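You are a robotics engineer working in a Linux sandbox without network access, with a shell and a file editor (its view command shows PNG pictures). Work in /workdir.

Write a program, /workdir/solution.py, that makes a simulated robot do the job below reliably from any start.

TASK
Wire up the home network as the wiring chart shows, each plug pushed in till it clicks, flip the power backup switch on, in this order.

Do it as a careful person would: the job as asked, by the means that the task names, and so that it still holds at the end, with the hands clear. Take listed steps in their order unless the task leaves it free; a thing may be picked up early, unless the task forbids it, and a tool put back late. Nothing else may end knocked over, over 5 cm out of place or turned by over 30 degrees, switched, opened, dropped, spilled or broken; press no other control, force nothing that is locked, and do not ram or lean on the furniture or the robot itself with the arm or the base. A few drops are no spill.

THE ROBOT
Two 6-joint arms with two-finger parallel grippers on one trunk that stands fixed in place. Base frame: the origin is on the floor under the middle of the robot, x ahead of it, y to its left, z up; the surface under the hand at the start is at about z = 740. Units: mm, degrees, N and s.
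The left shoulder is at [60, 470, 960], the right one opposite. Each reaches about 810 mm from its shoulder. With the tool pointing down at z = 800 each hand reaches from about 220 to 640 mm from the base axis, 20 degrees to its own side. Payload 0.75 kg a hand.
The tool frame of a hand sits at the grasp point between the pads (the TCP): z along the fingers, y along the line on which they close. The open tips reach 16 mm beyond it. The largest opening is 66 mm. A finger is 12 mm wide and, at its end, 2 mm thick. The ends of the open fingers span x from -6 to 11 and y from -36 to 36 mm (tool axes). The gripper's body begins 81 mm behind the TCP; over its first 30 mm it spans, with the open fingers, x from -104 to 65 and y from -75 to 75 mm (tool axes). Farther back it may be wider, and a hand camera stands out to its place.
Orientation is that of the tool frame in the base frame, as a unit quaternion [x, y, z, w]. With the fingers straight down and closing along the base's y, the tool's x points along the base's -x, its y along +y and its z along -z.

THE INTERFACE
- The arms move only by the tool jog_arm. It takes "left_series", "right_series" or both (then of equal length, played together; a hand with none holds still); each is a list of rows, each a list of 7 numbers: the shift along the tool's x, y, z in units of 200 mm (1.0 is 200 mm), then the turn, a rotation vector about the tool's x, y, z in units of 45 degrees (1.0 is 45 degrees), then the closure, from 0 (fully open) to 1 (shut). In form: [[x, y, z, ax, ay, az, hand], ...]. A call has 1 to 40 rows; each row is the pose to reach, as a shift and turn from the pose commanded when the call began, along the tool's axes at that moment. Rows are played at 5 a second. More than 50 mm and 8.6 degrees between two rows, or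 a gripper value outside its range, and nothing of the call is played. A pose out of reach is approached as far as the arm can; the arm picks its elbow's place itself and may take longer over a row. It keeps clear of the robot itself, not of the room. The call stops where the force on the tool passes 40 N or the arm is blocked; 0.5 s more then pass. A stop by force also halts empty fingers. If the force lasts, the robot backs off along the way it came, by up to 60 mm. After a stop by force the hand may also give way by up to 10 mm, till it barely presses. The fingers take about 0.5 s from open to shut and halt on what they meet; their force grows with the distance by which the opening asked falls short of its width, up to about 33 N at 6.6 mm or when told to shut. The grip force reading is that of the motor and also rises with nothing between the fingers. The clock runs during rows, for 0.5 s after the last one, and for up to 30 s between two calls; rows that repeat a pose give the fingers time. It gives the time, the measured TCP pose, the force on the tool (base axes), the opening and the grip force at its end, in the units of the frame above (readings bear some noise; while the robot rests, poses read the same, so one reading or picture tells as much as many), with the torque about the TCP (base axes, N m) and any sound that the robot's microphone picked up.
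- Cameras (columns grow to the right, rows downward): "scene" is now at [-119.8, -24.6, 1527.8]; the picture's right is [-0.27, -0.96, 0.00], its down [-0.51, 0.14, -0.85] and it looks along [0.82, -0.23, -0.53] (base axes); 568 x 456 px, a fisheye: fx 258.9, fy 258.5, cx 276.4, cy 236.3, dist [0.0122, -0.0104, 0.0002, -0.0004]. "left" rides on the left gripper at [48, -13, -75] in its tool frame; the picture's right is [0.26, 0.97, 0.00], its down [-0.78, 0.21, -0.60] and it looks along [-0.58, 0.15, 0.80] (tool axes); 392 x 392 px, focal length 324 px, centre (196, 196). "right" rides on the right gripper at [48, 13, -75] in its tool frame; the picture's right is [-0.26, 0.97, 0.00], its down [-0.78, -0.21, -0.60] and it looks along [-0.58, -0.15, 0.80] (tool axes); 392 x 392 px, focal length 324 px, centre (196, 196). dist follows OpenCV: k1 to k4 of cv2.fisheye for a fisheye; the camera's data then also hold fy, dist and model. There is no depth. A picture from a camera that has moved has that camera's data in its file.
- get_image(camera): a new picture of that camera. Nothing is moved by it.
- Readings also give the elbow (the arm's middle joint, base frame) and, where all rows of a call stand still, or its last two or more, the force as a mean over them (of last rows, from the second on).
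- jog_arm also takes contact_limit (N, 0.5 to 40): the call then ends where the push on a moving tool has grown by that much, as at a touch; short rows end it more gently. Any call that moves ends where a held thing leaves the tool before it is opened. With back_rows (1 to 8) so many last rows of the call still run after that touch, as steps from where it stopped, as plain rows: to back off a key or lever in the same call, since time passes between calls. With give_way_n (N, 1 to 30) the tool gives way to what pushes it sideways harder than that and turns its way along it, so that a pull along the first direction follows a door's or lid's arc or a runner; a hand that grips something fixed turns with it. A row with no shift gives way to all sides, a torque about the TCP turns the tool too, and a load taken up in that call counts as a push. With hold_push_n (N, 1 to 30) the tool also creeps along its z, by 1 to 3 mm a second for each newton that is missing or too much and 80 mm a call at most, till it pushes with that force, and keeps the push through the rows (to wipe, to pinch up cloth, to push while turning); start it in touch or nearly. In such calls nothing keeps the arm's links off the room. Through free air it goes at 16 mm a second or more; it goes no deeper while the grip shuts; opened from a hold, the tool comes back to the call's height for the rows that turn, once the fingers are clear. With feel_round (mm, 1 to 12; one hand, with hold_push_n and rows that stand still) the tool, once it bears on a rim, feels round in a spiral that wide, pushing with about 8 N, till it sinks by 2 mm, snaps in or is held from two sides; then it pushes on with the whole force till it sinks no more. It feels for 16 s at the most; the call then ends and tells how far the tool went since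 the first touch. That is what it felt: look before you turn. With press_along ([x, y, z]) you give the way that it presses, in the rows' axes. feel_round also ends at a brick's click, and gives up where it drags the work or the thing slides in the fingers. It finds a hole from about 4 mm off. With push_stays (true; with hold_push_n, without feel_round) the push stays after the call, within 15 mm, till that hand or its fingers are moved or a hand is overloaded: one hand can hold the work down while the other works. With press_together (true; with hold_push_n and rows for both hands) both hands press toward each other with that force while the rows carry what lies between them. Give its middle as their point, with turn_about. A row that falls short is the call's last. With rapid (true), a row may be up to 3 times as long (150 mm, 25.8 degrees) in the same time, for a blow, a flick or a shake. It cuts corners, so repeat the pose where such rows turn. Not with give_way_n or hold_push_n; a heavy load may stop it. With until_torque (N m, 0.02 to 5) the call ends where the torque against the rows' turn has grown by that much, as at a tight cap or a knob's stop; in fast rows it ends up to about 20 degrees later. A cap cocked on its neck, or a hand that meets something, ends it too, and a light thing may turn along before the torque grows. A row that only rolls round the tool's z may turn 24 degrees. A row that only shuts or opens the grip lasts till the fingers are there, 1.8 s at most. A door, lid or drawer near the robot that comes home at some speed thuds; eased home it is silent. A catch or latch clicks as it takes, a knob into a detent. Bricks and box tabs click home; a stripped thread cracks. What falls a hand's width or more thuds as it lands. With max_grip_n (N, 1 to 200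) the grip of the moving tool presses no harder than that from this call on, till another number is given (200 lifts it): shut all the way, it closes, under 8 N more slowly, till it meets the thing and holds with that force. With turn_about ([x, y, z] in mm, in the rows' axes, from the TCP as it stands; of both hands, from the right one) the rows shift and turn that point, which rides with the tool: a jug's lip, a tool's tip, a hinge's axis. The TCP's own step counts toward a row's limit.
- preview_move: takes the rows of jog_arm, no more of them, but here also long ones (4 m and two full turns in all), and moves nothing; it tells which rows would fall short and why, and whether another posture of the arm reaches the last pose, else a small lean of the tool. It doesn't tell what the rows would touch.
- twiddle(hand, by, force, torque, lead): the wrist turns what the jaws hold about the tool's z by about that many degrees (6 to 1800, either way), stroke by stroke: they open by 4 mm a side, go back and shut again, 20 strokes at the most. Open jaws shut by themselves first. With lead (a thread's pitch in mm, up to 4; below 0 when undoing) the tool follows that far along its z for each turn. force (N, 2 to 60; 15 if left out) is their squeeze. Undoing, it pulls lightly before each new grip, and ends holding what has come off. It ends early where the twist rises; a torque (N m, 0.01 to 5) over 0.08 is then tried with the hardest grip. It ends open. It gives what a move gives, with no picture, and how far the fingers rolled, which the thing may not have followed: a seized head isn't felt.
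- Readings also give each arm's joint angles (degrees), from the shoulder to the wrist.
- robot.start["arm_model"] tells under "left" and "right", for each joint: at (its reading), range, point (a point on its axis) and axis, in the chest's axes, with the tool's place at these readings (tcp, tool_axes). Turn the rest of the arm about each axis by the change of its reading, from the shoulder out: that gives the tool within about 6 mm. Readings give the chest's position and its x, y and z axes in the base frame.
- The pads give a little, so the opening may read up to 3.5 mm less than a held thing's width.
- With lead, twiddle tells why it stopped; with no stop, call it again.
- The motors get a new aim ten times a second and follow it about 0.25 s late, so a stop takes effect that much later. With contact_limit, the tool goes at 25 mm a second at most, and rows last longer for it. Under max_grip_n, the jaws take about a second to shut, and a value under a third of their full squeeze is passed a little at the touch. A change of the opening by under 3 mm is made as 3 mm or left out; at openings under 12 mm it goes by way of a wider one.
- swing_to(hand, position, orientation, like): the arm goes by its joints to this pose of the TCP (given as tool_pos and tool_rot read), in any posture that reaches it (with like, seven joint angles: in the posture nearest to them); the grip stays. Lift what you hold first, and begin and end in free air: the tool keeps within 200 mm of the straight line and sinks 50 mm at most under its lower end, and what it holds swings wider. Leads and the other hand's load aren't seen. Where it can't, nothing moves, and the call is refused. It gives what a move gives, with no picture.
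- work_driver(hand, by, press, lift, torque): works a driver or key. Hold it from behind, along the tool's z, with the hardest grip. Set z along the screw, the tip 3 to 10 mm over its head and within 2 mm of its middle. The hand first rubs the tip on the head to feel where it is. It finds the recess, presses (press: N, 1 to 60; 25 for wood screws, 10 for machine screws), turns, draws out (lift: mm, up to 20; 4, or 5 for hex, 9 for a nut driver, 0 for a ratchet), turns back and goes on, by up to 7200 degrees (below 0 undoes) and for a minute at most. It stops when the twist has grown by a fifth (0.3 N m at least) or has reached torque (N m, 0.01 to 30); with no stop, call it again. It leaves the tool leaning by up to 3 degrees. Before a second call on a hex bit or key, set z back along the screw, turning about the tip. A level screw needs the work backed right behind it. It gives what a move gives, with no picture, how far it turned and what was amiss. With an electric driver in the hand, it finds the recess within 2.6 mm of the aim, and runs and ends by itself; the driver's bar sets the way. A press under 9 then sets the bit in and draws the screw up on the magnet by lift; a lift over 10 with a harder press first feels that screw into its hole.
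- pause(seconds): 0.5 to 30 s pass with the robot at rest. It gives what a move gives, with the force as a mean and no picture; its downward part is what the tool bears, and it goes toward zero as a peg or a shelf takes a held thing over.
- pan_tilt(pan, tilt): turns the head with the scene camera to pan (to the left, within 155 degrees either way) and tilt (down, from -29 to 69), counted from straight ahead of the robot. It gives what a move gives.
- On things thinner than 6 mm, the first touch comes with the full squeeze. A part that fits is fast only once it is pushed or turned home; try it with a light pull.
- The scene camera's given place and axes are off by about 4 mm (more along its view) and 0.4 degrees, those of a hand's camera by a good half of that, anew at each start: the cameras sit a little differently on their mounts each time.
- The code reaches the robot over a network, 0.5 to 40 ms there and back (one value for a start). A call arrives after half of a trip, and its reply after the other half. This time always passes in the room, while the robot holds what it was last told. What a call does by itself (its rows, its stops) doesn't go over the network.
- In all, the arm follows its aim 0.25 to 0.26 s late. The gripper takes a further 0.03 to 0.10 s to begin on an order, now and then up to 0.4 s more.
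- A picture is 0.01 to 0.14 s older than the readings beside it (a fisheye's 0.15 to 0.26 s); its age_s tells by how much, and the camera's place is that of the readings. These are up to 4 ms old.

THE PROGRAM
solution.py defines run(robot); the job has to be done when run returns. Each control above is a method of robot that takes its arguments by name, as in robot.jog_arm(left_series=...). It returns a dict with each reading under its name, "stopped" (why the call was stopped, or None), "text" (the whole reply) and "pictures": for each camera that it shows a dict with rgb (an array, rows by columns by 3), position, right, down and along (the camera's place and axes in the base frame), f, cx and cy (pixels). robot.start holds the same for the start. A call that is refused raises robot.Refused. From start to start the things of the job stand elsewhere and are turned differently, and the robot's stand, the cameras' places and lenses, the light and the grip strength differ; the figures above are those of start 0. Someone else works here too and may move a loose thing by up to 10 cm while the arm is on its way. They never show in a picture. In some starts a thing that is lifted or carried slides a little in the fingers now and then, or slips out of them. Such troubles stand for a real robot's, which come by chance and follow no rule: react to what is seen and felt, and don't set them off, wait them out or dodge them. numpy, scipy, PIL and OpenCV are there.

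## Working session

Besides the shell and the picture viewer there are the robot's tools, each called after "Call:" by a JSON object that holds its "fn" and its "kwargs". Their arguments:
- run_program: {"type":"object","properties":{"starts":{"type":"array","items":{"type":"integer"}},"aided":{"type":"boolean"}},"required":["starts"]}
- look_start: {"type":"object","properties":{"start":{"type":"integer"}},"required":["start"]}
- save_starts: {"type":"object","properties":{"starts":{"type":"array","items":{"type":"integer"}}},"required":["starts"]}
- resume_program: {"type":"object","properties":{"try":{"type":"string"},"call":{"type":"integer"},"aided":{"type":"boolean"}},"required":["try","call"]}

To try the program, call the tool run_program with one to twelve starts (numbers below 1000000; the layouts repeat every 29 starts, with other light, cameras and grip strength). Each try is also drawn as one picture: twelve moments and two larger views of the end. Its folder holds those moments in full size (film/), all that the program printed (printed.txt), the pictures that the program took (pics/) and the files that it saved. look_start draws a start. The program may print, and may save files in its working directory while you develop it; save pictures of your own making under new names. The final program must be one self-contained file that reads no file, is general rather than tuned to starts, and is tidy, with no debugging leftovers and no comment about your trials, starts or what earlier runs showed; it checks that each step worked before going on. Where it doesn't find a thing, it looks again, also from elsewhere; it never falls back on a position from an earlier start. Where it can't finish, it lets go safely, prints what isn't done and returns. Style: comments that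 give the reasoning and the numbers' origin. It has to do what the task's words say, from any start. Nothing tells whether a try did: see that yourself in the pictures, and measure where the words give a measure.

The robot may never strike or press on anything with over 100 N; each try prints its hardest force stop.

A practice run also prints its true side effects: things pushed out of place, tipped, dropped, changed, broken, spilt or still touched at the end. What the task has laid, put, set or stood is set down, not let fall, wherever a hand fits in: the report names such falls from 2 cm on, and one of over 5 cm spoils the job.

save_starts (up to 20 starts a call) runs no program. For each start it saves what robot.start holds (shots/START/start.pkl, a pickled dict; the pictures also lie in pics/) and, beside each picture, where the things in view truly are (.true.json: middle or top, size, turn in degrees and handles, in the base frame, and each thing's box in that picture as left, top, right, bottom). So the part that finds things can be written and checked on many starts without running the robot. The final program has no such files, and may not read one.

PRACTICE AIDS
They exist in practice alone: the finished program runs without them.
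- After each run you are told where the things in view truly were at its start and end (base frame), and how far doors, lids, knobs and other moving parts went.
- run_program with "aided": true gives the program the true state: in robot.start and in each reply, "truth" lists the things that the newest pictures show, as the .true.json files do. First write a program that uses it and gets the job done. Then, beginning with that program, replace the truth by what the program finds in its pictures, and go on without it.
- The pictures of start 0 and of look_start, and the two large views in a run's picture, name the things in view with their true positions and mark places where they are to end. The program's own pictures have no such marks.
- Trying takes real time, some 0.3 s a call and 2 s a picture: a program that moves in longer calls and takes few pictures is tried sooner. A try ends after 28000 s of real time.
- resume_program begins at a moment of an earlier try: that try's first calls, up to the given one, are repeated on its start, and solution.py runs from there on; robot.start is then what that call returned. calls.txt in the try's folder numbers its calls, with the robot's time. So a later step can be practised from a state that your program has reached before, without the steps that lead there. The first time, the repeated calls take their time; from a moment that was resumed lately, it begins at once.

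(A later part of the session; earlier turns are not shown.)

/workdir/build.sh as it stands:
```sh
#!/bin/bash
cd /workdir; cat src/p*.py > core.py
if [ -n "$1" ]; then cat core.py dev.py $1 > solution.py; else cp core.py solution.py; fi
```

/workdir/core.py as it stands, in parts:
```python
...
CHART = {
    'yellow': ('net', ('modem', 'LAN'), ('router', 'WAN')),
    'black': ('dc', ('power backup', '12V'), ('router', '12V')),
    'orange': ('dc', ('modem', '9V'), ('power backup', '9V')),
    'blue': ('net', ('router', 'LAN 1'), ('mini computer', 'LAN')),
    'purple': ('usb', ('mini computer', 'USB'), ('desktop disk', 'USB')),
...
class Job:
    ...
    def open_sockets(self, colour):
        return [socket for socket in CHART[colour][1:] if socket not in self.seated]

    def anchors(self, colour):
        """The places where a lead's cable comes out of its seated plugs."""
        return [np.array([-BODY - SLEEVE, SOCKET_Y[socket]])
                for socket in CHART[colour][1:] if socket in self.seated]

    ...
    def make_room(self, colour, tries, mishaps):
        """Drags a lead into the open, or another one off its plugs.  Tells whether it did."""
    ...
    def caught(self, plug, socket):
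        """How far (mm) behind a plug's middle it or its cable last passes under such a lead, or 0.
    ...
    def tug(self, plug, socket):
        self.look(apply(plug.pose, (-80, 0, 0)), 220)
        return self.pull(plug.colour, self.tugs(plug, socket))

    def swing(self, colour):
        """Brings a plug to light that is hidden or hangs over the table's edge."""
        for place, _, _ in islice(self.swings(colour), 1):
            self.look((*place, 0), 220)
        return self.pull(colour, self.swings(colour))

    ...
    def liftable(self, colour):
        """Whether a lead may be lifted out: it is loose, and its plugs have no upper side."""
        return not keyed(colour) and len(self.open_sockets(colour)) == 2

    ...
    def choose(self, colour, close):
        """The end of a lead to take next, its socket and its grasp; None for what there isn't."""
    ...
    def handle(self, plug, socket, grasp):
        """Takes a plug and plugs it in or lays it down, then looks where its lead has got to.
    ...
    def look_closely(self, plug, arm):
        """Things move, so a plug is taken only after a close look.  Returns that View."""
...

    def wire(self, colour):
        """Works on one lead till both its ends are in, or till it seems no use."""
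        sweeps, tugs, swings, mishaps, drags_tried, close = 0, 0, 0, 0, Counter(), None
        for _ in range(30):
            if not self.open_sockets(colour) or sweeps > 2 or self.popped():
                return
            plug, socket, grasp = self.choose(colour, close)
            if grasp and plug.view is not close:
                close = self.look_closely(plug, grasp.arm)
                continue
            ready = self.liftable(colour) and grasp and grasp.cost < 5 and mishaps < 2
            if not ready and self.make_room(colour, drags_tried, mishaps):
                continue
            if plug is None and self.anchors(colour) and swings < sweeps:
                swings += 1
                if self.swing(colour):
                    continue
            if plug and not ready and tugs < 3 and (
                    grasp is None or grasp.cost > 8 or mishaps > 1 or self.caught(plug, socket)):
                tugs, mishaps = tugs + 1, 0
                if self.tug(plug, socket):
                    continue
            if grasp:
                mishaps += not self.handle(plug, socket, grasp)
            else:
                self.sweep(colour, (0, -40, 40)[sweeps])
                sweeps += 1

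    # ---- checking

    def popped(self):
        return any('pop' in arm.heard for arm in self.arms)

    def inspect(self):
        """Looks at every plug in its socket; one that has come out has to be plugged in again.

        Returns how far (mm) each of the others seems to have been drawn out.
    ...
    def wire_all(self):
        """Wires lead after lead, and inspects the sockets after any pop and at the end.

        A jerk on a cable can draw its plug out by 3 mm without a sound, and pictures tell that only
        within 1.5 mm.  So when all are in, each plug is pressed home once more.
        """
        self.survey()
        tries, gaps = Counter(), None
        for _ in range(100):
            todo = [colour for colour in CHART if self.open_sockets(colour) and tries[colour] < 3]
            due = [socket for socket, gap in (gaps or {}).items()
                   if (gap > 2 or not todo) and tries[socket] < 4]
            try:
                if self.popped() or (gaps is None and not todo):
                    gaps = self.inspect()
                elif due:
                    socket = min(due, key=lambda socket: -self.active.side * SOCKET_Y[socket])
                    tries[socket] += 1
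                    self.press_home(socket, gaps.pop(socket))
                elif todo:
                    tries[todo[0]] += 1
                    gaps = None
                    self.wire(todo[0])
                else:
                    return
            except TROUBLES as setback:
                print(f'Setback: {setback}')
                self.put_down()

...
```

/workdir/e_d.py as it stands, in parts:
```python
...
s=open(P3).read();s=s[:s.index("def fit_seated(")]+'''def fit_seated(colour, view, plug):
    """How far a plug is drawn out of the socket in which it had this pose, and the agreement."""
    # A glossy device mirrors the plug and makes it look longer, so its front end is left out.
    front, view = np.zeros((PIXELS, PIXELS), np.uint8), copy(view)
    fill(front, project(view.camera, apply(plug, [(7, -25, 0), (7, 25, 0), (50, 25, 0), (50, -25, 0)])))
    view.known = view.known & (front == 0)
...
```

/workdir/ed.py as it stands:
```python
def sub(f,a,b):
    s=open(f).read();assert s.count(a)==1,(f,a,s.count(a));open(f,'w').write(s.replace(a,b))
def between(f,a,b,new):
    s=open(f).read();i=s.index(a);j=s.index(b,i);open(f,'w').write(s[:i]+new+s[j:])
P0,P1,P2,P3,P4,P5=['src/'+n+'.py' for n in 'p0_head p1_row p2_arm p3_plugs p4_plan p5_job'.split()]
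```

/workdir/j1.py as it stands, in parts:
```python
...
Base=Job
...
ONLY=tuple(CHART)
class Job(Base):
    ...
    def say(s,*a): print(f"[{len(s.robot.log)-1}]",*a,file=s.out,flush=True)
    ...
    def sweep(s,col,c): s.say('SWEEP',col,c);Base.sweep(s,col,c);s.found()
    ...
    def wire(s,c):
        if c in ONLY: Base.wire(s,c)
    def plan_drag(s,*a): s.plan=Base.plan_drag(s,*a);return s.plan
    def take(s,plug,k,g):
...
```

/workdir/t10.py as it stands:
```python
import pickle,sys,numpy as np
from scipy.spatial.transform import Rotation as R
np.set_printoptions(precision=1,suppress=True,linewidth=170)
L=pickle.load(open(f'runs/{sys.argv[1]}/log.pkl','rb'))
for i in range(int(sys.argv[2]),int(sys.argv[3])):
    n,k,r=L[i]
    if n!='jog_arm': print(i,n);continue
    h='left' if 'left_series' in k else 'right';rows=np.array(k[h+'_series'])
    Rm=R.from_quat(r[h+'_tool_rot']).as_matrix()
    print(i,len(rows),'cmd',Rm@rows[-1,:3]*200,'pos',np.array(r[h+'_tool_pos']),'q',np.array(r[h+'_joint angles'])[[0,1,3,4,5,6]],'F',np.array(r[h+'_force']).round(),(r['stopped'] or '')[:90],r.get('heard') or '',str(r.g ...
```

```bash
cd /workdir; cat > fix2.py <<'E'
from ed import *
between(P5,"    def wire(self, colour):","    # ---- checking",'''    def wire(self, colour):
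        """Works on one lead till both its ends are in or a plug pops out.  False if it gives up."""
        sweeps, tugs, swings, mishaps, drags_tried, close = 0, 0, 0, 0, Counter(), None
        for _ in range(30):
            if not self.open_sockets(colour) or self.popped():
                return True
            plug, socket, grasp = self.choose(colour, close)
            if grasp and plug.view is not close:
                close = self.look_closely(plug, grasp.arm)
                continue
            ready = self.liftable(colour) and grasp and grasp.cost < 5 and mishaps < 2
            if not ready and self.make_room(colour, drags_tried, mishaps):
                continue
            if plug is None and self.anchors(colour) and swings < sweeps:
                swings += 1
                if self.swing(colour):
                    continue
            stuck = grasp is None or mishaps > 1
            if plug and not ready and tugs < 3 and (
                    stuck or grasp.cost > 8 or self.caught(plug, socket)):
                tugs, mishaps = tugs + 1, 0
                if self.tug(plug, socket) or stuck and self.anchors(colour) and self.swing(colour):
                    continue
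            if grasp and mishaps < 4:
                mishaps += not self.handle(plug, socket, grasp)
            elif not grasp and sweeps < 3:
                self.sweep(colour, (0, -40, 40)[sweeps])
                sweeps += 1
            else:
                break
        return False

''')
sub(P5,"""        tries, gaps = Counter(), None
        for _ in range(100):
            todo = [colour for colour in CHART if self.open_sockets(colour) and tries[colour] < 3]
""","""        tries, put_off, gaps = Counter(), Counter(), None
        for _ in range(100):
            todo = [colour for colour in CHART if self.open_sockets(colour) and tries[colour] < 4]
""")
sub(P5,"""                elif todo:
                    tries[todo[0]] += 1
                    gaps = None
                    self.wire(todo[0])
""","""                elif todo:              # a hard lead waits till the others are out of its way
                    colour, gaps = min(todo, key=lambda colour: put_off[colour]), None
                    tries[colour] += 1
                    put_off[colour] += not self.wire(colour)
""")
sub(P5,'''"""Brings a plug to light that is hidden or hangs over the table's edge."""''','''"""Brings a plug into the open that is hidden, wedged or over the table's edge."""''')
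sub('j1.py',"        if c in ONLY: Base.wire(s,c)\n","        r=Base.wire(s,c)\n        if not r: s.say('SWEEP GAVE UP',c)\n        return r\n")
E
python fix2.py; ./build.sh j1.py; python tr.py 037_start125 037_start387 037_start309 037_start418 037_start219| cut -c1-220; python t10.py 037_start125 455 464; python t10.py 037_start387 279 290;  python t10.py 037_start309 335 343
```

```text
037_start125 [1328] H 13 m 2 b 1
   [250] black [-207 -55] yaw -103 x0.0 left p22 None room [2 14] cov 0 end 2 [-103 2 17] lay [-140 -56] -80
   [334] orange [-44 -39] yaw 28 x2.6 right p34 None room [14 14] cov 0 end 1 [27 1 -2] lay LIFT (-243, -147, 70, 0) (-138, 94, 60, -20) [-200 -123] lay [-260 96] 87
   [444] DRAG tugs orange from call 445 [(-121, 65, -51)] None -> [(-121, 65, -51)]
   [444] orange [-120 66] yaw -51 x3.0 left p22 185 room [4 0] cov 25 end 2 [-51 0 9] !left hand was stopped on its
   [480] CHECK pop ye0.1/0.99 or0.0/0.98 bl0.2/0.80 bl0.0/0.83 bl0.3/0.86 bl0.0/0.00 bl0.0/0.00 bl0.0/0.00 bl0.0/0.00 ye0.4/0.94 4
   [480] SWEEP black 0 n=8
   [584] DRAG tugs orange from call 562 [(-129, 57, -79)] [[-155, 145], [-203, 248]] -> [(-165, 176, -83)]
   [640] blue [-116 -224] yaw -16 x0.0 right p26 None room [3 14] cov 0 end 1 [-16 2 -2] lay [-130 -96] 8
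   [907] green [-80 -95] yaw 20 x0.5 right p22 -392.5 room [14 14] cov 0 end 1 [20 0 1] lay LIFT (-220, -102, 0, -40) (-130, -432, -60, 0) [-200 -202] m m H
   [1087] CHECK gr0.3/0.93 pu0.0/0.98 gr1.1/0.97 pu0.1/0.98 bl0.6/0.96 bl1.4/0.95 ye-0.4/0.94 bl0.5/0.82 bl1.7/0.87 bl0.1/0.80 bl0.3/0.81 bl0.2/0.87 or0.2/0.95 or-0.0/0.99 ye0.1/0.98 12
   [1298] SWITCH False 
   [1310] SWITCH True click
   [1328] CHECK ye0.3/0.99 or0.8/0.98 or0.2/0.95 bl1.1/0.87 bl0.8/0.81 bl1.6/0.88 ye0.3/0.92 bl2.0/0.96 bl0.8/0.96 pu0.3/0.96 gr0.9/0.98 pu0.5/0.98 gr0.3/0.93 12
037_start387 [1184] H 12 m 1 b 1
   [253] black [-243 -72] yaw -104 x0.0 left p22 66 room [3 14] cov 0 end 2 [-102 3 24] m !plug slipped out of the fing
   [459] blue [-91 -247] yaw -20 x0.0 right p26 None room [14 14] cov 0 end 1 [-20 2 -2] lay [-130 -40] 31
   [732] green [-41 -103] yaw -15 x0.5 left p34 None room [14 14] cov 0 end 1 [-15 -1 8] lay LIFT (-243, -27, -70, 0) (-138, -268, -60, -20) [-200 -52] lay [-240 -256] -82
   [775] green [-283 17] yaw 145 x0.0 left p26 None room [14 14] cov 0 end 1 [145 1 -2] lay LIFT (-243, -27, -70, 0) (-127, -237, -30, -40) [-200 -52] lay [-220 -224] -73
   [944] CHECK gr0.4/0.92 pu0.2/0.98 gr1.3/0.95 pu0.6/0.96 bl0.8/0.95 bl1.2/0.97 ye0.7/0.96 bl1.0/0.87 bl0.4/0.85 bl0.2/0.87 or0.2/0.94 or0.6/0.98 ye0.4/0.99 12
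   [1155] SWITCH False 
   [1168] SWITCH True click
   [1184] CHECK ye0.4/0.98 or0.4/0.98 or0.5/0.95 bl1.4/0.90 bl1.5/0.87 ye0.3/0.96 bl0.9/0.98 bl1.0/0.96 pu0.7/0.92 gr0.9/0.98 pu0.5/0.97 gr0.4/0.92 12
037_start309 [1114] H 12 m 2 b 0
   [687] green [-139 -105] yaw 17 x0.0 right p30 None room [0 3] cov 6 end 1 [17 2 -5] lay LIFT (-205, -202, 0, -20) (-130, -432, -60, 0) [-200 -202] lay [-100 -400] -47
   [873] CHECK gr0.7/0.94 pu0.7/0.97 gr2.9/0.89 pu-0.1/0.94 bl0.0/0.96 bl-0.4/0.98 ye0.5/0.95 bl0.4/0.81 bl0.2/0.81 bl1.0/0.89 bl-0.2/0.81 bl-0.1/0.83 bl-0.0/0.83 or-2.1/0.79 or-0.3/0.97 or-0.3/0.97 or0.5/0.96 ye-0.2/0.9
   [1084] SWITCH False 
   [1096] SWITCH True click
   [1114] CHECK ye0.4/0.99 or1.0/0.98 or0.1/0.96 bl0.4/0.86 bl0.7/0.80 bl0.3/0.83 bl1.1/0.86 ye0.7/0.92 bl0.6/0.98 bl1.6/0.95 pu1.1/0.93 gr1.4/0.93 pu0.7/1.00 gr0.4/0.93 12
037_start418 [1185] H 13 m 0 b 0
   [371] CHECK pop ye-0.3/0.99 or0.1/0.98 bl0.3/0.86 bl0.0/0.00 bl3.8/0.06 bl-1.8/0.05 bl-7.9/0.00 ye0.1/0.94 4
   [371] SWEEP black 0 n=8
   [712] green [-90 -62] yaw 9 x0.5 left p26 None room [14 14] cov 0 end 1 [9 1 2] lay LIFT (-243, -73, -70, 0) (-138, -314, -60, -20) [-200 -98] lay [-270 -296] -94
   [754] green [-281 -30] yaw 141 x0.0 left p26 None room [14 14] cov 0 end 1 [141 0 -1] lay LIFT (-243, -73, -70, 0) (-138, -314, -60, -20) [-200 -98] lay [-250 -296] -85
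   [939] CHECK gr0.6/0.96 pu0.4/0.96 gr1.6/0.98 pu-2.6/0.95 pu0.7/0.98 pu0.6/0.95 bl1.1/0.94 bl0.5/0.99 ye-0.4/0.98 bl-0.5/0.88 bl0.3/0.85 bl-0.1/0.86 or0.4/0.98 or0.3/0.99 ye-0.2/0.99 12
   [1150] SWITCH False 
   [1165] SWITCH True click
   [1185] CHECK ye0.3/0.99 or0.5/0.97 or0.2/0.99 bl0.4/0.89 bl-0.0/0.84 bl0.1/0.84 bl0.8/0.90 ye0.9/0.93 bl0.9/0.99 bl1.3/0.96 pu0.9/0.96 gr2.7/0.98 pu0.5/0.95 gr0.4/0.96 12
037_start219 [1175] H 12 m 2 b 0
   [491] SWEEP blue 0 n=5
   [499] blue [-64 -78] yaw 22 x0.0 right p26 None room [14 14] cov 0 end 2 [22 0 -1] lay [-140 0] 60
   [711] green [-146 -57] yaw -29 x0.5 left p26 None room [14 0] cov 2 end 1 [-29 1 -1] lay LIFT (-243, -24, -70, 0) (-138, -265, -60, -20) [-200 -49] lay [-270 -248] -95
   [754] green [-304 13] yaw 149 x0.0 left p34 None room [14 14] cov 0 end 1 [150 1 1] lay LIFT (-243, -24, -70, 0) (-138, -265, -60, -20) [-200 -49] lay [-240 -264] -79
   [930] CHECK gr0.6/0.95 pu0.0/0.98 gr1.7/0.97 pu0.9/0.98 bl1.3/0.96 bl0.7/0.96 ye-0.3/0.97 bl-0.8/0.83 bl0.3/0.82 bl2.0/0.91 bl0.8/0.82 bl0.5/0.81 bl1.6/0.88 or0.7/0.96 or0.6/0.97 ye0.6/0.98 12
   [1141] SWITCH False 
   [1157] SWITCH True click
   [1175] CHECK ye0.5/0.99 or0.8/1.00 or0.8/0.96 bl2.0/0.86 bl0.3/0.83 bl2.0/0.91 ye0.2/0.96 bl1.2/0.98 bl0.7/0.97 pu0.5/0.96 gr1.3/0.96 pu0.7/0.99 gr0.4/0.94 12
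455 3 cmd [-0.3  0.1 -4.4] pos [424.6 152.5 768.4] q [ 39.6  32.9 105.9  10.1  20.2 -18.7] F [-3.  4.  4.]   
456 3 cmd [-0.4 -0.9 -3.2] pos [424.8 152.6 767.7] q [ 39.6  33.  105.8  10.1  20.2 -18.7] F [-2.  4.  7.]   
457 3 cmd [-0.5 -0.9 -6. ] pos [426.2 150.6 762.5] q [ 39.6  33.9 105.7  11.1  18.9 -19.5] F [-2.  3.  8.]   
458 3 cmd [-1.2 -0.  -4.2] pos [426.2 150.1 761.9] q [ 39.6  34.1 105.6  12.2  18.7 -20.2] F [-2.  6. 11.]   
459 3 cmd [0. 0. 0.] pos [427.4 149.1 762. ] q [ 39.6  34.1 105.5  11.9  18.4 -20.1] F [2. 6. 9.]   
460 6 cmd [-9.  16.7 21.4] pos [421.8 166.2 772.7] q [ 38.4  30.4 110.8  14.8  15.2 -24.1] F [16. -7. -1.]   
461 6 cmd [ 3.5 -1.8 46.4] pos [411.8 168.9 804.7] q [ 38.7  25.2 110.8  11.2  23.  -20. ] F [ 1. -1. -0.] stopped in row 6 (left hand): the held thing left the tool; the commanded pose is now the  pop 
462 3 cmd [0. 0. 0.] pos [412.1 169.6 804.5] q [ 38.7  25.2 110.8  10.6  23.  -19.6] F [-1.  1. -1.]   
463 7 cmd [-5.9 -1.9 58.6] pos [403.3 172.  850.7] q [ 39.4  18.2 110.8   7.   30.4 -15.1] F [ 1. -1. -4.]   
279 3 cmd [ 3.4 -0.3  0.1] pos [516.3 156.  792.6] q [ 38.8  44.1  75.9 -15.8  49.   50.3] F [-8.  7.  2.]   
280 3 cmd [ 3.4 -0.1  0.2] pos [519.5 156.5 792.8] q [ 38.5  44.5  75.1 -15.7  49.3  49.8] F [-8.  7.  1.]   
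281 3 cmd [ 3.4 -0.3  0.1] pos [522.9 156.2 793.3] q [ 38.2  45.   73.9 -15.1  50.1  48.5] F [-9.  7.  1.]   
282 3 cmd [ 1.5 -0.1 -0. ] pos [523.5 156.1 792.9] q [ 38.2  45.2  73.7 -15.   50.1  48.6] F [-7.  5.  2.]   
283 3 cmd [ 1.5 -0.1  0.1] pos [525.3 155.6 793.8] q [ 38.1  45.3  73.3 -14.9  50.1  48.6] F [-10.   6.   2.]   
284 3 cmd [ 1.5  0.1 -0.3] pos [526.7 156.1 792.8] q [ 37.9  45.6  73.  -14.8  50.1  48.6] F [-10.   7.   1.]   
285 3 cmd [ 1.2 -0.  -0. ] pos [528.8 156.  792.8] q [ 37.8  45.7  72.7 -14.9  50.   48.5] F [ 6. -4.  0.] stopped in row 2 (left hand): the held thing left the tool; the commanded pose is now the   
286 3 cmd [0. 0. 0.] pos [528.7 156.  792.6] q [ 37.8  45.7  72.7 -14.9  50.   48.5] F [ 5. -4.  0.]   
287 7 cmd [-6.7 -2.2  8.6] pos [519.6 156.4 787.9] q [ 38.4  45.1  74.8 -15.1  49.   49.1] F [11. -8. -3.]   
288 7 cmd [-33.7   0.2  -0.3] pos [487.  157.7 787.7] q [ 40.8  40.7  83.7 -17.5  45.4  54.1] F [10. -8. -4.]   
289 3 cmd [0. 0. 0.] pos [486.5 157.5 788.7] q [ 40.8  40.5  83.8 -17.2  45.4  54.1] F [ 6. -6. -3.]   
335 3 cmd [ 3.  -0.1  2.3] pos [524.1 432.3 791.3] q [  6.3  27.7 109.2  -9.8  23.3   5.8] F [-19.   1.   5.]   
336 3 cmd [ 2.9 -0.3  2.4] pos [524.3 432.3 791.2] q [  6.4  27.8 109.2 -10.4  23.3   6.4] F [-20.   0.   8.]   
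337 3 cmd [ 2.9 -0.1  2.2] pos [524.3 432.4 791.2] q [  6.4  27.8 109.2 -10.3  23.3   6.2] F [-26.  -0.   8.]   
338 3 cmd [ 3.  -0.1  2.6] pos [524.4 432.4 791.1] q [  6.4  27.8 109.2 -10.3  23.4   6.3] F [-32.   2.   9.]   
339 3 cmd [ 2.9 -0.2  2.2] pos [524.5 432.4 791.1] q [  6.4  27.8 109.1 -10.4  23.5   6.5] F [-36.   2.   8.]   
340 3 cmd [ 2.9 -0.2  2.3] pos [524.6 432.6 791.1] q [  6.4  27.9 109.  -10.5  23.5   6.2] F [-38.   0.   8.]   
341 3 cmd [1.9 1.  1.7] pos [524.5 432.6 791.6] q [  6.5  27.9 108.5 -10.7  24.7   6.5] F [-2.  0.  8.] stopped in row 3 (left hand): the force on the tool passed its limit at 40 N (the readings  
342 3 cmd [0. 0. 0.] pos [524.4 432.5 791.7] q [  6.5  27.9 108.5 -10.7  24.6   6.5] F [-2. -0.  6.]   
```

Call:
{"fn": "run_program", "kwargs": {"starts": [156,350,418,446,466,493,523,555,585,615,645,680], "aided": true}}

```text
start 156: the program ran to its end; ended at 1731 s after 1180 calls; force stops 0; side effects: none; picture: runs/038_start156/film.png
truly, at the start (base frame, mm): yellow network lead middle [316.0, 356.0, 743.0]; yellow network plug middle [451.0, 356.0, 746.0], turned -101.0 degrees; yellow network plug middle [437.0, 296.0, 746.0], turned -104.0 degrees; orange power lead middle [328.0, 133.0, 747.0]; orange power plug middle [355.0, 235.0, 746.0], turned -32.0 degrees; orange power plug middle [427.0, 169.0, 746.0], turned -53.0 degrees; black power lead middle [428.0, 418.0, 743.0]; black power plug middle [500.0, 486.0, 746.0], turned -65.0 degrees; black power plug middle [527.0, 430.0, 746.0], turned -65.0 degrees; blue network lead middle [333.0, -9.0, 743.0]; blue network plug middle [444.0, -4.0, 746.0], turned -104.0 degrees; blue network plug middle [429.0, -65.0, 746.0], turned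 -104.0 degrees; purple usb lead middle [412.0, -163.0, 743.0]; purple usb plug middle [519.0, -144.0, 745.0], turned -97.0 degrees; purple usb plug middle [512.0, -206.0, 745.0], turned -97.0 degrees; green audio lead middle [327.0, 136.0, 743.0]
truly, at the end (base frame, mm): yellow network lead middle [427.0, 348.0, 758.0]; orange power lead middle [442.0, 406.0, 766.0]; black power lead middle [442.0, 288.0, 762.0]; blue network lead middle [432.0, 113.0, 768.0]; blue network plug middle [536.0, 54.0, 780.0], turned -90.0 degrees; purple usb lead middle [434.0, -52.0, 762.0]; purple usb plug middle [534.0, 10.0, 780.0], turned -90.0 degrees; green audio lead middle [502.0, -113.0, 785.0]; green audio plug middle [536.0, -34.0, 780.0], turned -91.0 degrees; memory module middle [400.0, -515.0, 769.0], turned -90.0 degrees; memory module middle [444.0, -515.0, 769.0], turned -90.0 degrees; network card middle [484.0, -512.0, 778.0], turned -90.0 degrees; graphics card middle [540.0, -514.0, 782.0], turned -90.0 degrees; slotted foam holder middle [518.0, -515.0, 754.0], turned -90.0 degrees; disk drive middle [588.0, -515.0, 786.0], turned -90.0 degrees; disk drive middle [634.0, -515.0, 786.0], turned -90.0 degrees
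truly, parts that move: power backup switch turns from -11 (shut) to 11 (open) degrees: -11 at the start, -11 to 11 on the way, 11 at the end
Setback: the fingers closed to 17.2 mm on the plug
All is wired, and the switch is on.

start 350: the program ran to its end; ended at 1537 s after 1084 calls; force stops 0; side effects: none; picture: runs/038_start350/film.png
truly, at the start (base frame, mm): yellow network lead middle [334.0, 132.0, 743.0]; yellow network plug middle [469.0, 127.0, 746.0], turned -106.0 degrees; yellow network plug middle [452.0, 67.0, 746.0], turned -106.0 degrees; orange power lead middle [413.0, 3.0, 743.0]; orange power plug middle [499.0, -47.0, 746.0], turned -102.0 degrees; black power lead middle [419.0, 359.0, 743.0]; black power plug middle [517.0, 369.0, 746.0], turned -103.0 degrees; black power plug middle [504.0, 309.0, 746.0], turned -103.0 degrees; blue network lead middle [324.0, -277.0, 743.0]; blue network plug middle [430.0, -245.0, 746.0], turned -90.0 degrees; blue network plug middle [430.0, -307.0, 746.0], turned -90.0 degrees; purple usb lead middle [404.0, -394.0, 743.0]; green audio lead middle [387.0, -126.0, 743.0]; green audio plug middle [507.0, -144.0, 745.0], turned -113.0 degrees; green audio plug middle [482.0, -201.0, 745.0], turned -113.0 degrees; power backup switch middle [606.0, 145.0, 811.0], turned to -11.0 degrees (shut -11.0, open 11.0)
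truly, at the end (base frame, mm): yellow network lead middle [427.0, 148.0, 759.0]; yellow network plug middle [536.0, 7.0, 780.0], turned -90.0 degrees; orange power lead middle [442.0, 205.0, 765.0]; black power lead middle [441.0, 85.0, 765.0]; black power plug middle [534.0, 120.0, 779.0], turned -89.0 degrees; black power plug middle [534.0, 51.0, 780.0], turned -90.0 degrees; blue network lead middle [433.0, -91.0, 761.0]; blue network plug middle [536.0, -37.0, 780.0], turned -90.0 degrees; purple usb lead middle [434.0, -252.0, 762.0]; purple usb plug middle [533.0, -315.0, 780.0], turned -90.0 degrees; green audio lead middle [428.0, -321.0, 761.0]; green audio plug middle [536.0, -407.0, 780.0], turned -90.0 degrees; blue tape gun middle [412.0, 514.0, 769.0], turned 10.0 degrees; memory module middle [400.0, -715.0, 769.0], turned -90.0 degrees; memory module middle [444.0, -715.0, 769.0], turned -90.0 degrees; network card middle [484.0, -712.0, 778.0], turned -90.0 degrees
truly, parts that move: power backup switch turns from -11 (shut) to 11 (open) degrees: -11 at the start, -11 to 11 on the way, 11 at the end; brown carton back bottom flap turns from 90 (shut) to 0 (open) degrees: 0 at the start, 0 to 0 on the way, 0 at the end; brown carton back wall turns from 90 (shut) to 0 (open) degrees: 178 at the start, 178 to 178 on the way, 178 at the end; brown carton back top flap turns from 90 (shut) to 0 (open) degrees: 0 at the start, 0 to 0 on the way, 0 at the end
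All is wired, and the switch is on.

start 418: the program ran to its end; ended at 1754 s after 1176 calls; force stops 0; side effects: none; picture: runs/038_start418/film.png
truly, at the start (base frame, mm): yellow network lead middle [386.0, 196.0, 743.0]; yellow network plug middle [517.0, 230.0, 746.0], turned -88.0 degrees; orange power lead middle [327.0, 141.0, 745.0]; orange power plug middle [403.0, 204.0, 746.0], turned -68.0 degrees; orange power plug middle [427.0, 141.0, 746.0], turned -73.0 degrees; black power lead middle [376.0, 424.0, 743.0]; black power plug middle [473.0, 447.0, 746.0], turned -95.0 degrees; black power plug middle [467.0, 385.0, 746.0], turned -95.0 degrees; blue network lead middle [294.0, -59.0, 743.0]; blue network plug middle [403.0, -68.0, 746.0], turned -111.0 degrees; blue network plug middle [381.0, -125.0, 746.0], turned -111.0 degrees; purple usb lead middle [372.0, -267.0, 743.0]; purple usb plug middle [458.0, -202.0, 745.0], turned -69.0 degrees; green audio lead middle [349.0, 26.0, 743.0]; green audio plug middle [460.0, 74.0, 745.0], turned -81.0 degrees; green audio plug middle [469.0, 12.0, 745.0], turned -81.0 degrees
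truly, at the end (base frame, mm): yellow network lead middle [427.0, 300.0, 757.0]; yellow network plug middle [535.0, 157.0, 780.0], turned -90.0 degrees; orange power lead middle [445.0, 360.0, 770.0]; black power lead middle [442.0, 236.0, 764.0]; black power plug middle [534.0, 270.0, 780.0], turned -89.0 degrees; black power plug middle [533.0, 202.0, 781.0], turned -91.0 degrees; blue network lead middle [433.0, 59.0, 761.0]; blue network plug middle [535.0, 113.0, 780.0], turned -90.0 degrees; purple usb lead middle [434.0, -102.0, 762.0]; green audio lead middle [428.0, -170.0, 759.0]; memory module middle [400.0, -565.0, 769.0], turned -90.0 degrees; memory module middle [444.0, -565.0, 769.0], turned -90.0 degrees; network card middle [484.0, -562.0, 778.0], turned -90.0 degrees; graphics card middle [540.0, -564.0, 782.0], turned -90.0 degrees; slotted foam holder middle [518.0, -565.0, 754.0], turned -90.0 degrees; blue tape gun middle [412.0, 664.0, 769.0], turned 10.0 degrees
truly, parts that move: power backup switch turns from -11 (shut) to 11 (open) degrees: -11 at the start, -11 to 11 on the way, 11 at the end
All is wired, and the switch is on.

start 446: the program ran to its end; ended at 2354 s after 1546 calls; force stops 0; side effects: none; picture: runs/038_start446/film.png
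truly, at the start (base frame, mm): yellow network lead middle [316.0, 356.0, 743.0]; yellow network plug middle [451.0, 356.0, 746.0], turned -101.0 degrees; yellow network plug middle [437.0, 296.0, 746.0], turned -104.0 degrees; orange power lead middle [328.0, 133.0, 747.0]; orange power plug middle [427.0, 169.0, 746.0], turned -53.0 degrees; black power lead middle [428.0, 418.0, 743.0]; black power plug middle [500.0, 486.0, 746.0], turned -65.0 degrees; black power plug middle [527.0, 430.0, 746.0], turned -65.0 degrees; blue network lead middle [333.0, -9.0, 743.0]; blue network plug middle [444.0, -4.0, 746.0], turned -104.0 degrees; blue network plug middle [429.0, -65.0, 746.0], turned -104.0 degrees; purple usb lead middle [412.0, -163.0, 743.0]; purple usb plug middle [519.0, -144.0, 745.0], turned -97.0 degrees; purple usb plug middle [512.0, -206.0, 745.0], turned -97.0 degrees; green audio lead middle [327.0, 136.0, 743.0]; green audio plug middle [447.0, 131.0, 745.0], turned -106.0 degrees
truly, at the end (base frame, mm): yellow network lead middle [427.0, 348.0, 757.0]; orange power lead middle [442.0, 406.0, 765.0]; black power lead middle [441.0, 286.0, 770.0]; blue network lead middle [432.0, 114.0, 770.0]; blue network plug middle [535.0, 54.0, 780.0], turned -90.0 degrees; purple usb lead middle [434.0, -52.0, 761.0]; purple usb plug middle [533.0, 10.0, 780.0], turned -90.0 degrees; green audio lead middle [434.0, -116.0, 774.0]; green audio plug middle [536.0, -34.0, 780.0], turned -80.0 degrees; memory module middle [400.0, -515.0, 769.0], turned -90.0 degrees; memory module middle [444.0, -515.0, 769.0], turned -90.0 degrees; network card middle [484.0, -512.0, 778.0], turned -90.0 degrees; graphics card middle [540.0, -514.0, 782.0], turned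 -90.0 degrees; slotted foam holder middle [518.0, -515.0, 754.0], turned -90.0 degrees; disk drive middle [588.0, -515.0, 786.0], turned -90.0 degrees; disk drive middle [634.0, -515.0, 786.0], turned -90.0 degrees
truly, parts that move: power backup switch turns from -11 (shut) to 11 (open) degrees: -11 at the start, -11 to 11 on the way, 11 at the end
green plug: the plug is no longer where it was
green lead: the fingers closed to 0.0 mm on the cable
green lead: the fingers closed to 0.0 mm on the cable
green lead: the fingers closed to 0.0 mm on the cable
All is wired, and the switch is on.

start 466: the program ran to its end; ended at 1555 s after 1087 calls; force stops 0; side effects: none; picture: runs/038_start466/film.png
truly, at the start (base frame, mm): yellow network lead middle [334.0, 132.0, 743.0]; yellow network plug middle [469.0, 127.0, 746.0], turned -106.0 degrees; yellow network plug middle [452.0, 67.0, 746.0], turned -106.0 degrees; orange power lead middle [413.0, 3.0, 743.0]; orange power plug middle [511.0, 14.0, 746.0], turned -102.0 degrees; orange power plug middle [499.0, -47.0, 746.0], turned -102.0 degrees; black power lead middle [419.0, 359.0, 743.0]; black power plug middle [517.0, 369.0, 746.0], turned -103.0 degrees; black power plug middle [504.0, 309.0, 746.0], turned -103.0 degrees; blue network lead middle [324.0, -277.0, 743.0]; blue network plug middle [430.0, -245.0, 746.0], turned -90.0 degrees; blue network plug middle [430.0, -307.0, 746.0], turned -90.0 degrees; purple usb lead middle [404.0, -394.0, 743.0]; purple usb plug middle [495.0, -335.0, 745.0], turned -74.0 degrees; green audio lead middle [387.0, -126.0, 743.0]; green audio plug middle [507.0, -144.0, 745.0], turned -113.0 degrees
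truly, at the end (base frame, mm): yellow network lead middle [427.0, 148.0, 759.0]; yellow network plug middle [536.0, 7.0, 780.0], turned -90.0 degrees; orange power lead middle [442.0, 205.0, 766.0]; black power lead middle [441.0, 86.0, 766.0]; black power plug middle [534.0, 120.0, 780.0], turned -90.0 degrees; black power plug middle [534.0, 51.0, 780.0], turned -90.0 degrees; blue network lead middle [433.0, -92.0, 761.0]; blue network plug middle [536.0, -37.0, 780.0], turned -90.0 degrees; purple usb lead middle [434.0, -252.0, 762.0]; purple usb plug middle [534.0, -315.0, 780.0], turned -90.0 degrees; green audio lead middle [428.0, -321.0, 761.0]; green audio plug middle [536.0, -407.0, 780.0], turned -90.0 degrees; blue tape gun middle [412.0, 514.0, 769.0], turned 10.0 degrees; memory module middle [400.0, -715.0, 769.0], turned -90.0 degrees; memory module middle [444.0, -715.0, 769.0], turned -90.0 degrees; network card middle [484.0, -712.0, 778.0], turned -90.0 degrees
truly, parts that move: power backup switch turns from -11 (shut) to 11 (open) degrees: -11 at the start, -11 to 11 on the way, 11 at the end; brown carton back bottom flap turns from 90 (shut) to 0 (open) degrees: 0 at the start, 0 to 0 on the way, 0 at the end; brown carton back wall turns from 90 (shut) to 0 (open) degrees: 178 at the start, 178 to 178 on the way, 178 at the end; brown carton back top flap turns from 90 (shut) to 0 (open) degrees: 0 at the start, 0 to 0 on the way, 0 at the end
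All is wired, and the switch is on.

start 493: the program ran to its end; ended at 1600 s after 1110 calls; force stops 0; side effects: none; picture: runs/038_start493/film.png
truly, at the start (base frame, mm): yellow network lead middle [392.0, 312.0, 743.0]; yellow network plug middle [526.0, 315.0, 746.0], turned -99.0 degrees; yellow network plug middle [515.0, 254.0, 746.0], turned -102.0 degrees; orange power lead middle [365.0, 107.0, 743.0]; orange power plug middle [456.0, 147.0, 746.0], turned -84.0 degrees; orange power plug middle [462.0, 85.0, 746.0], turned -84.0 degrees; black power lead middle [297.0, 338.0, 745.0]; black power plug middle [392.0, 361.0, 746.0], turned -91.0 degrees; black power plug middle [386.0, 339.0, 750.0], turned -71.0 degrees; blue network lead middle [290.0, -149.0, 743.0]; blue network plug middle [398.0, -131.0, 746.0], turned -97.0 degrees; blue network plug middle [391.0, -192.0, 746.0], turned -97.0 degrees; purple usb lead middle [396.0, -240.0, 743.0]; purple usb plug middle [505.0, -246.0, 745.0], turned -111.0 degrees; green audio lead middle [390.0, -56.0, 743.0]; green audio plug middle [507.0, -28.0, 745.0], turned -91.0 degrees
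truly, at the end (base frame, mm): yellow network lead middle [427.0, 248.0, 758.0]; yellow network plug middle [535.0, 107.0, 780.0], turned -90.0 degrees; orange power lead middle [442.0, 306.0, 764.0]; black power lead middle [442.0, 185.0, 764.0]; black power plug middle [534.0, 220.0, 780.0], turned -90.0 degrees; black power plug middle [534.0, 151.0, 780.0], turned -90.0 degrees; blue network lead middle [433.0, 9.0, 761.0]; blue network plug middle [535.0, 63.0, 780.0], turned -90.0 degrees; purple usb lead middle [434.0, -153.0, 761.0]; green audio lead middle [429.0, -213.0, 770.0]; green audio plug middle [536.0, -307.0, 780.0], turned -90.0 degrees; memory module middle [400.0, -615.0, 769.0], turned -90.0 degrees; memory module middle [444.0, -615.0, 769.0], turned -90.0 degrees; blue tape gun middle [412.0, 614.0, 769.0], turned 10.0 degrees; network card middle [484.0, -612.0, 778.0], turned -90.0 degrees; graphics card middle [540.0, -614.0, 782.0], turned -90.0 degrees
truly, parts that move: power backup switch turns from -11 (shut) to 11 (open) degrees: -11 at the start, -11 to 11 on the way, 11 at the end
All is wired, and the switch is on.

start 523: the program ran to its end; ended at 2086 s after 1441 calls; force stops 0; side effects: none; picture: runs/038_start523/film.png
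truly, at the start (base frame, mm): yellow network lead middle [300.0, 190.0, 743.0]; yellow network plug middle [422.0, 249.0, 746.0], turned -78.0 degrees; yellow network plug middle [435.0, 188.0, 746.0], turned -78.0 degrees; orange power lead middle [364.0, 115.0, 743.0]; orange power plug middle [456.0, 150.0, 746.0], turned -87.0 degrees; orange power plug middle [459.0, 88.0, 746.0], turned -87.0 degrees; black power lead middle [386.0, 343.0, 743.0]; black power plug middle [469.0, 396.0, 746.0], turned -76.0 degrees; black power plug middle [484.0, 336.0, 746.0], turned -76.0 degrees; blue network lead middle [330.0, -161.0, 743.0]; blue network plug middle [441.0, -163.0, 746.0], turned -107.0 degrees; blue network plug middle [422.0, -222.0, 746.0], turned -107.0 degrees; purple usb lead middle [392.0, -340.0, 743.0]; green audio lead middle [304.0, -13.0, 743.0]; green audio plug middle [424.0, -6.0, 745.0], turned -102.0 degrees; green audio plug middle [412.0, -67.0, 745.0], turned -102.0 degrees
truly, at the end (base frame, mm): yellow network lead middle [428.0, 249.0, 757.0]; yellow network plug middle [535.0, 107.0, 780.0], turned -90.0 degrees; orange power lead middle [451.0, 299.0, 754.0]; black power lead middle [442.0, 185.0, 762.0]; black power plug middle [534.0, 220.0, 780.0], turned -90.0 degrees; black power plug middle [534.0, 151.0, 779.0], turned -90.0 degrees; blue network lead middle [433.0, 9.0, 761.0]; blue network plug middle [535.0, 63.0, 780.0], turned -90.0 degrees; purple usb lead middle [434.0, -152.0, 761.0]; green audio lead middle [427.0, -220.0, 761.0]; memory module middle [400.0, -615.0, 769.0], turned -90.0 degrees; blue tape gun middle [412.0, 614.0, 769.0], turned 10.0 degrees; memory module middle [444.0, -615.0, 769.0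], turned -90.0 degrees; network card middle [484.0, -612.0, 778.0], turned -90.0 degrees; graphics card middle [540.0, -614.0, 782.0], turned -90.0 degrees; slotted foam holder middle [518.0, -615.0, 754.0], turned -90.0 degrees
truly, parts that move: power backup switch turns from -11 (shut) to 11 (open) degrees: -11 at the start, -11 to -11 on the way, -11 at the end
orange lead: the fingers closed to 0.0 mm on the cable
orange plug: the plug is no longer where it was
orange plug: the plug is no longer where it was
orange plug: the plug is no longer where it was
Not done: orange lead to modem 9V, power backup switch

start 555: the program ran to its end; ended at 1536 s after 1068 calls; force stops 0; side effects: none; picture: runs/038_start555/film.png
truly, at the start (base frame, mm): yellow network lead middle [364.0, 279.0, 743.0]; yellow network plug middle [499.0, 272.0, 746.0], turned -107.0 degrees; yellow network plug middle [481.0, 212.0, 746.0], turned -107.0 degrees; orange power lead middle [345.0, 115.0, 743.0]; orange power plug middle [443.0, 132.0, 746.0], turned -98.0 degrees; orange power plug middle [434.0, 70.0, 746.0], turned -98.0 degrees; black power lead middle [339.0, 360.0, 743.0]; black power plug middle [438.0, 369.0, 746.0], turned -103.0 degrees; black power plug middle [424.0, 309.0, 746.0], turned -103.0 degrees; blue network lead middle [276.0, -151.0, 743.0]; blue network plug middle [385.0, -137.0, 746.0], turned -99.0 degrees; blue network plug middle [375.0, -199.0, 746.0], turned -99.0 degrees; purple usb lead middle [324.0, -280.0, 743.0]; purple usb plug middle [427.0, -246.0, 745.0], turned -88.0 degrees; purple usb plug middle [429.0, -308.0, 745.0], turned -88.0 degrees; green audio lead middle [328.0, -17.0, 743.0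]
truly, at the end (base frame, mm): yellow network lead middle [426.0, 253.0, 759.0]; yellow network plug middle [536.0, 107.0, 780.0], turned -90.0 degrees; orange power lead middle [441.0, 306.0, 767.0]; black power lead middle [441.0, 185.0, 764.0]; black power plug middle [534.0, 220.0, 779.0], turned -90.0 degrees; black power plug middle [533.0, 151.0, 779.0], turned -89.0 degrees; blue network lead middle [433.0, 9.0, 761.0]; blue network plug middle [536.0, 63.0, 780.0], turned -90.0 degrees; purple usb lead middle [434.0, -152.0, 761.0]; green audio lead middle [434.0, -214.0, 773.0]; green audio plug middle [536.0, -307.0, 780.0], turned -90.0 degrees; memory module middle [400.0, -615.0, 769.0], turned -90.0 degrees; blue tape gun middle [412.0, 614.0, 769.0], turned 10.0 degrees; memory module middle [444.0, -615.0, 769.0], turned -90.0 degrees; network card middle [484.0, -612.0, 778.0], turned -90.0 degrees; graphics card middle [540.0, -614.0, 782.0], turned -90.0 degrees
truly, parts that move: power backup switch turns from -11 (shut) to 11 (open) degrees: -11 at the start, -11 to 11 on the way, 11 at the end
All is wired, and the switch is on.

start 585: the program ran to its end; ended at 1472 s after 1035 calls; force stops 0; side effects: none; picture: runs/038_start585/film.png
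truly, at the start (base frame, mm): yellow network lead middle [353.0, 287.0, 743.0]; yellow network plug middle [478.0, 337.0, 746.0], turned -81.0 degrees; yellow network plug middle [487.0, 276.0, 746.0], turned -82.0 degrees; orange power lead middle [368.0, 43.0, 743.0]; orange power plug middle [450.0, 98.0, 746.0], turned -74.0 degrees; orange power plug middle [467.0, 39.0, 746.0], turned -74.0 degrees; black power lead middle [285.0, 312.0, 744.0]; black power plug middle [369.0, 364.0, 746.0], turned -76.0 degrees; black power plug middle [384.0, 303.0, 746.0], turned -77.0 degrees; blue network lead middle [303.0, -79.0, 743.0]; blue network plug middle [406.0, -118.0, 746.0], turned -127.0 degrees; blue network plug middle [368.0, -167.0, 746.0], turned -127.0 degrees; purple usb lead middle [394.0, -274.0, 743.0]; purple usb plug middle [480.0, -340.0, 745.0], turned -110.0 degrees; green audio lead middle [389.0, -77.0, 748.0]; green audio plug middle [499.0, -30.0, 745.0], turned -82.0 degrees
truly, at the end (base frame, mm): yellow network lead middle [427.0, 248.0, 759.0]; yellow network plug middle [536.0, 107.0, 780.0], turned -90.0 degrees; orange power lead middle [442.0, 306.0, 766.0]; black power lead middle [441.0, 185.0, 766.0]; black power plug middle [534.0, 220.0, 780.0], turned -90.0 degrees; black power plug middle [534.0, 151.0, 780.0], turned -90.0 degrees; blue network lead middle [433.0, 9.0, 761.0]; blue network plug middle [536.0, 63.0, 780.0], turned -90.0 degrees; purple usb lead middle [434.0, -152.0, 761.0]; green audio lead middle [427.0, -221.0, 763.0]; memory module middle [400.0, -615.0, 769.0], turned -90.0 degrees; memory module middle [444.0, -615.0, 769.0], turned -90.0 degrees; blue tape gun middle [412.0, 614.0, 769.0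], turned 10.0 degrees; network card middle [484.0, -612.0, 778.0], turned -90.0 degrees; graphics card middle [540.0, -614.0, 782.0], turned -90.0 degrees; slotted foam holder middle [518.0, -615.0, 754.0], turned -90.0 degrees
truly, parts that move: power backup switch turns from -11 (shut) to 11 (open) degrees: -11 at the start, -11 to 11 on the way, 11 at the end
All is wired, and the switch is on.

start 615: the program ran to its end; ended at 1762 s after 1196 calls; force stops 1, the hardest at 40 N; side effects: none; picture: runs/038_start615/film.png
truly, at the start (base frame, mm): yellow network lead middle [324.0, 202.0, 743.0]; yellow network plug middle [441.0, 268.0, 746.0], turned -74.0 degrees; yellow network plug middle [458.0, 208.0, 746.0], turned -74.0 degrees; orange power lead middle [431.0, 59.0, 743.0]; orange power plug middle [495.0, 134.0, 746.0], turned -58.0 degrees; orange power plug middle [528.0, 81.0, 746.0], turned -58.0 degrees; black power lead middle [405.0, 384.0, 743.0]; black power plug middle [503.0, 402.0, 746.0], turned -61.0 degrees; blue network lead middle [282.0, -44.0, 743.0]; blue network plug middle [392.0, -25.0, 746.0], turned -97.0 degrees; blue network plug middle [382.0, -90.0, 749.0], turned -98.0 degrees; purple usb lead middle [306.0, -294.0, 743.0]; purple usb plug middle [413.0, -277.0, 745.0], turned -98.0 degrees; purple usb plug middle [405.0, -338.0, 745.0], turned -98.0 degrees; green audio lead middle [393.0, -136.0, 743.0]; green audio plug middle [485.0, -58.0, 745.0], turned -64.0 degrees
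truly, at the end (base frame, mm): yellow network lead middle [427.0, 250.0, 760.0]; yellow network plug middle [536.0, 107.0, 780.0], turned -90.0 degrees; orange power lead middle [442.0, 304.0, 765.0]; black power lead middle [441.0, 185.0, 764.0]; black power plug middle [534.0, 220.0, 779.0], turned -90.0 degrees; black power plug middle [534.0, 151.0, 779.0], turned -90.0 degrees; blue network lead middle [433.0, 10.0, 761.0]; blue network plug middle [536.0, 63.0, 780.0], turned -90.0 degrees; purple usb lead middle [434.0, -152.0, 761.0]; green audio lead middle [428.0, -221.0, 760.0]; memory module middle [400.0, -615.0, 769.0], turned -90.0 degrees; memory module middle [444.0, -615.0, 769.0], turned -90.0 degrees; blue tape gun middle [412.0, 614.0, 769.0], turned 10.0 degrees; network card middle [484.0, -612.0, 778.0], turned -90.0 degrees; graphics card middle [540.0, -614.0, 782.0], turned -90.0 degrees; slotted foam holder middle [518.0, -615.0, 754.0], turned -90.0 degrees
truly, parts that move: power backup switch turns from -11 (shut) to 11 (open) degrees: -11 at the start, -11 to 11 on the way, 11 at the end
black plug: the plug has shifted in the fingers
All is wired, and the switch is on.

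start 645: the program ran to its end; ended at 1522 s after 1067 calls; force stops 0; side effects: none; picture: runs/038_start645/film.png
truly, at the start (base frame, mm): yellow network lead middle [376.0, 317.0, 743.0]; yellow network plug middle [503.0, 276.0, 746.0], turned -120.0 degrees; yellow network plug middle [472.0, 222.0, 746.0], turned -119.0 degrees; orange power lead middle [323.0, 87.0, 745.0]; orange power plug middle [413.0, 126.0, 746.0], turned -86.0 degrees; orange power plug middle [419.0, 63.0, 746.0], turned -85.0 degrees; black power lead middle [300.0, 279.0, 744.0]; black power plug middle [383.0, 333.0, 746.0], turned -82.0 degrees; black power plug middle [402.0, 241.0, 746.0], turned -95.0 degrees; blue network lead middle [413.0, -137.0, 743.0]; blue network plug middle [520.0, -111.0, 746.0], turned -93.0 degrees; blue network plug middle [517.0, -173.0, 746.0], turned -92.0 degrees; purple usb lead middle [256.0, -278.0, 743.0]; purple usb plug middle [361.0, -251.0, 745.0], turned -92.0 degrees; purple usb plug middle [358.0, -313.0, 745.0], turned -92.0 degrees; green audio lead middle [362.0, 32.0, 743.0]
truly, at the end (base frame, mm): yellow network lead middle [427.0, 247.0, 759.0]; yellow network plug middle [536.0, 107.0, 780.0], turned -90.0 degrees; orange power lead middle [441.0, 306.0, 766.0]; black power lead middle [442.0, 185.0, 762.0]; black power plug middle [534.0, 220.0, 779.0], turned -90.0 degrees; black power plug middle [534.0, 151.0, 779.0], turned -90.0 degrees; blue network lead middle [433.0, 9.0, 761.0]; blue network plug middle [536.0, 63.0, 780.0], turned -90.0 degrees; purple usb lead middle [434.0, -152.0, 762.0]; green audio lead middle [427.0, -220.0, 761.0]; memory module middle [400.0, -615.0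, 769.0], turned -90.0 degrees; memory module middle [444.0, -615.0, 769.0], turned -90.0 degrees; blue tape gun middle [412.0, 614.0, 769.0], turned 10.0 degrees; network card middle [484.0, -612.0, 778.0], turned -90.0 degrees; graphics card middle [540.0, -614.0, 782.0], turned -90.0 degrees; slotted foam holder middle [518.0, -615.0, 754.0], turned -90.0 degrees
truly, parts that move: power backup switch turns from -11 (shut) to 11 (open) degrees: -11 at the start, -11 to 11 on the way, 11 at the end
All is wired, and the switch is on.

start 680: the program ran to its end; ended at 1572 s after 1084 calls; force stops 0; side effects: none; picture: runs/038_start680/film.png
truly, at the start (base frame, mm): yellow network lead middle [316.0, 243.0, 744.0]; yellow network plug middle [439.0, 300.0, 746.0], turned -80.0 degrees; yellow network plug middle [449.0, 237.0, 746.0], turned -78.0 degrees; orange power lead middle [337.0, 165.0, 744.0]; orange power plug middle [433.0, 148.0, 746.0], turned -115.0 degrees; orange power plug middle [411.0, 103.0, 746.0], turned -111.0 degrees; black power lead middle [358.0, 417.0, 743.0]; black power plug middle [457.0, 413.0, 746.0], turned -111.0 degrees; black power plug middle [436.0, 355.0, 746.0], turned -111.0 degrees; blue network lead middle [370.0, -135.0, 743.0]; blue network plug middle [478.0, -109.0, 746.0], turned -93.0 degrees; blue network plug middle [474.0, -171.0, 746.0], turned -93.0 degrees; purple usb lead middle [341.0, -252.0, 743.0]; purple usb plug middle [432.0, -312.0, 745.0], turned -107.0 degrees; green audio lead middle [278.0, -8.0, 743.0]; green audio plug middle [390.0, 37.0, 745.0], turned -83.0 degrees
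truly, at the end (base frame, mm): yellow network lead middle [426.0, 246.0, 760.0]; yellow network plug middle [536.0, 107.0, 780.0], turned -90.0 degrees; orange power lead middle [446.0, 289.0, 763.0]; black power lead middle [447.0, 207.0, 763.0]; black power plug middle [534.0, 220.0, 780.0], turned -90.0 degrees; black power plug middle [534.0, 151.0, 780.0], turned -90.0 degrees; blue network lead middle [433.0, 8.0, 761.0]; blue network plug middle [535.0, 63.0, 780.0], turned -90.0 degrees; purple usb lead middle [434.0, -153.0, 762.0]; green audio lead middle [427.0, -220.0, 761.0]; green audio plug middle [536.0, -307.0, 780.0], turned -90.0 degrees; memory module middle [400.0, -615.0, 769.0], turned -90.0 degrees; blue tape gun middle [412.0, 614.0, 769.0], turned 10.0 degrees; memory module middle [444.0, -615.0, 769.0], turned -90.0 degrees; network card middle [484.0, -612.0, 778.0], turned -90.0 degrees; graphics card middle [540.0, -614.0, 782.0], turned -90.0 degrees
truly, parts that move: power backup switch turns from -11 (shut) to 11 (open) degrees: -11 at the start, -11 to 11 on the way, 11 at the end
All is wired, and the switch is on.
```

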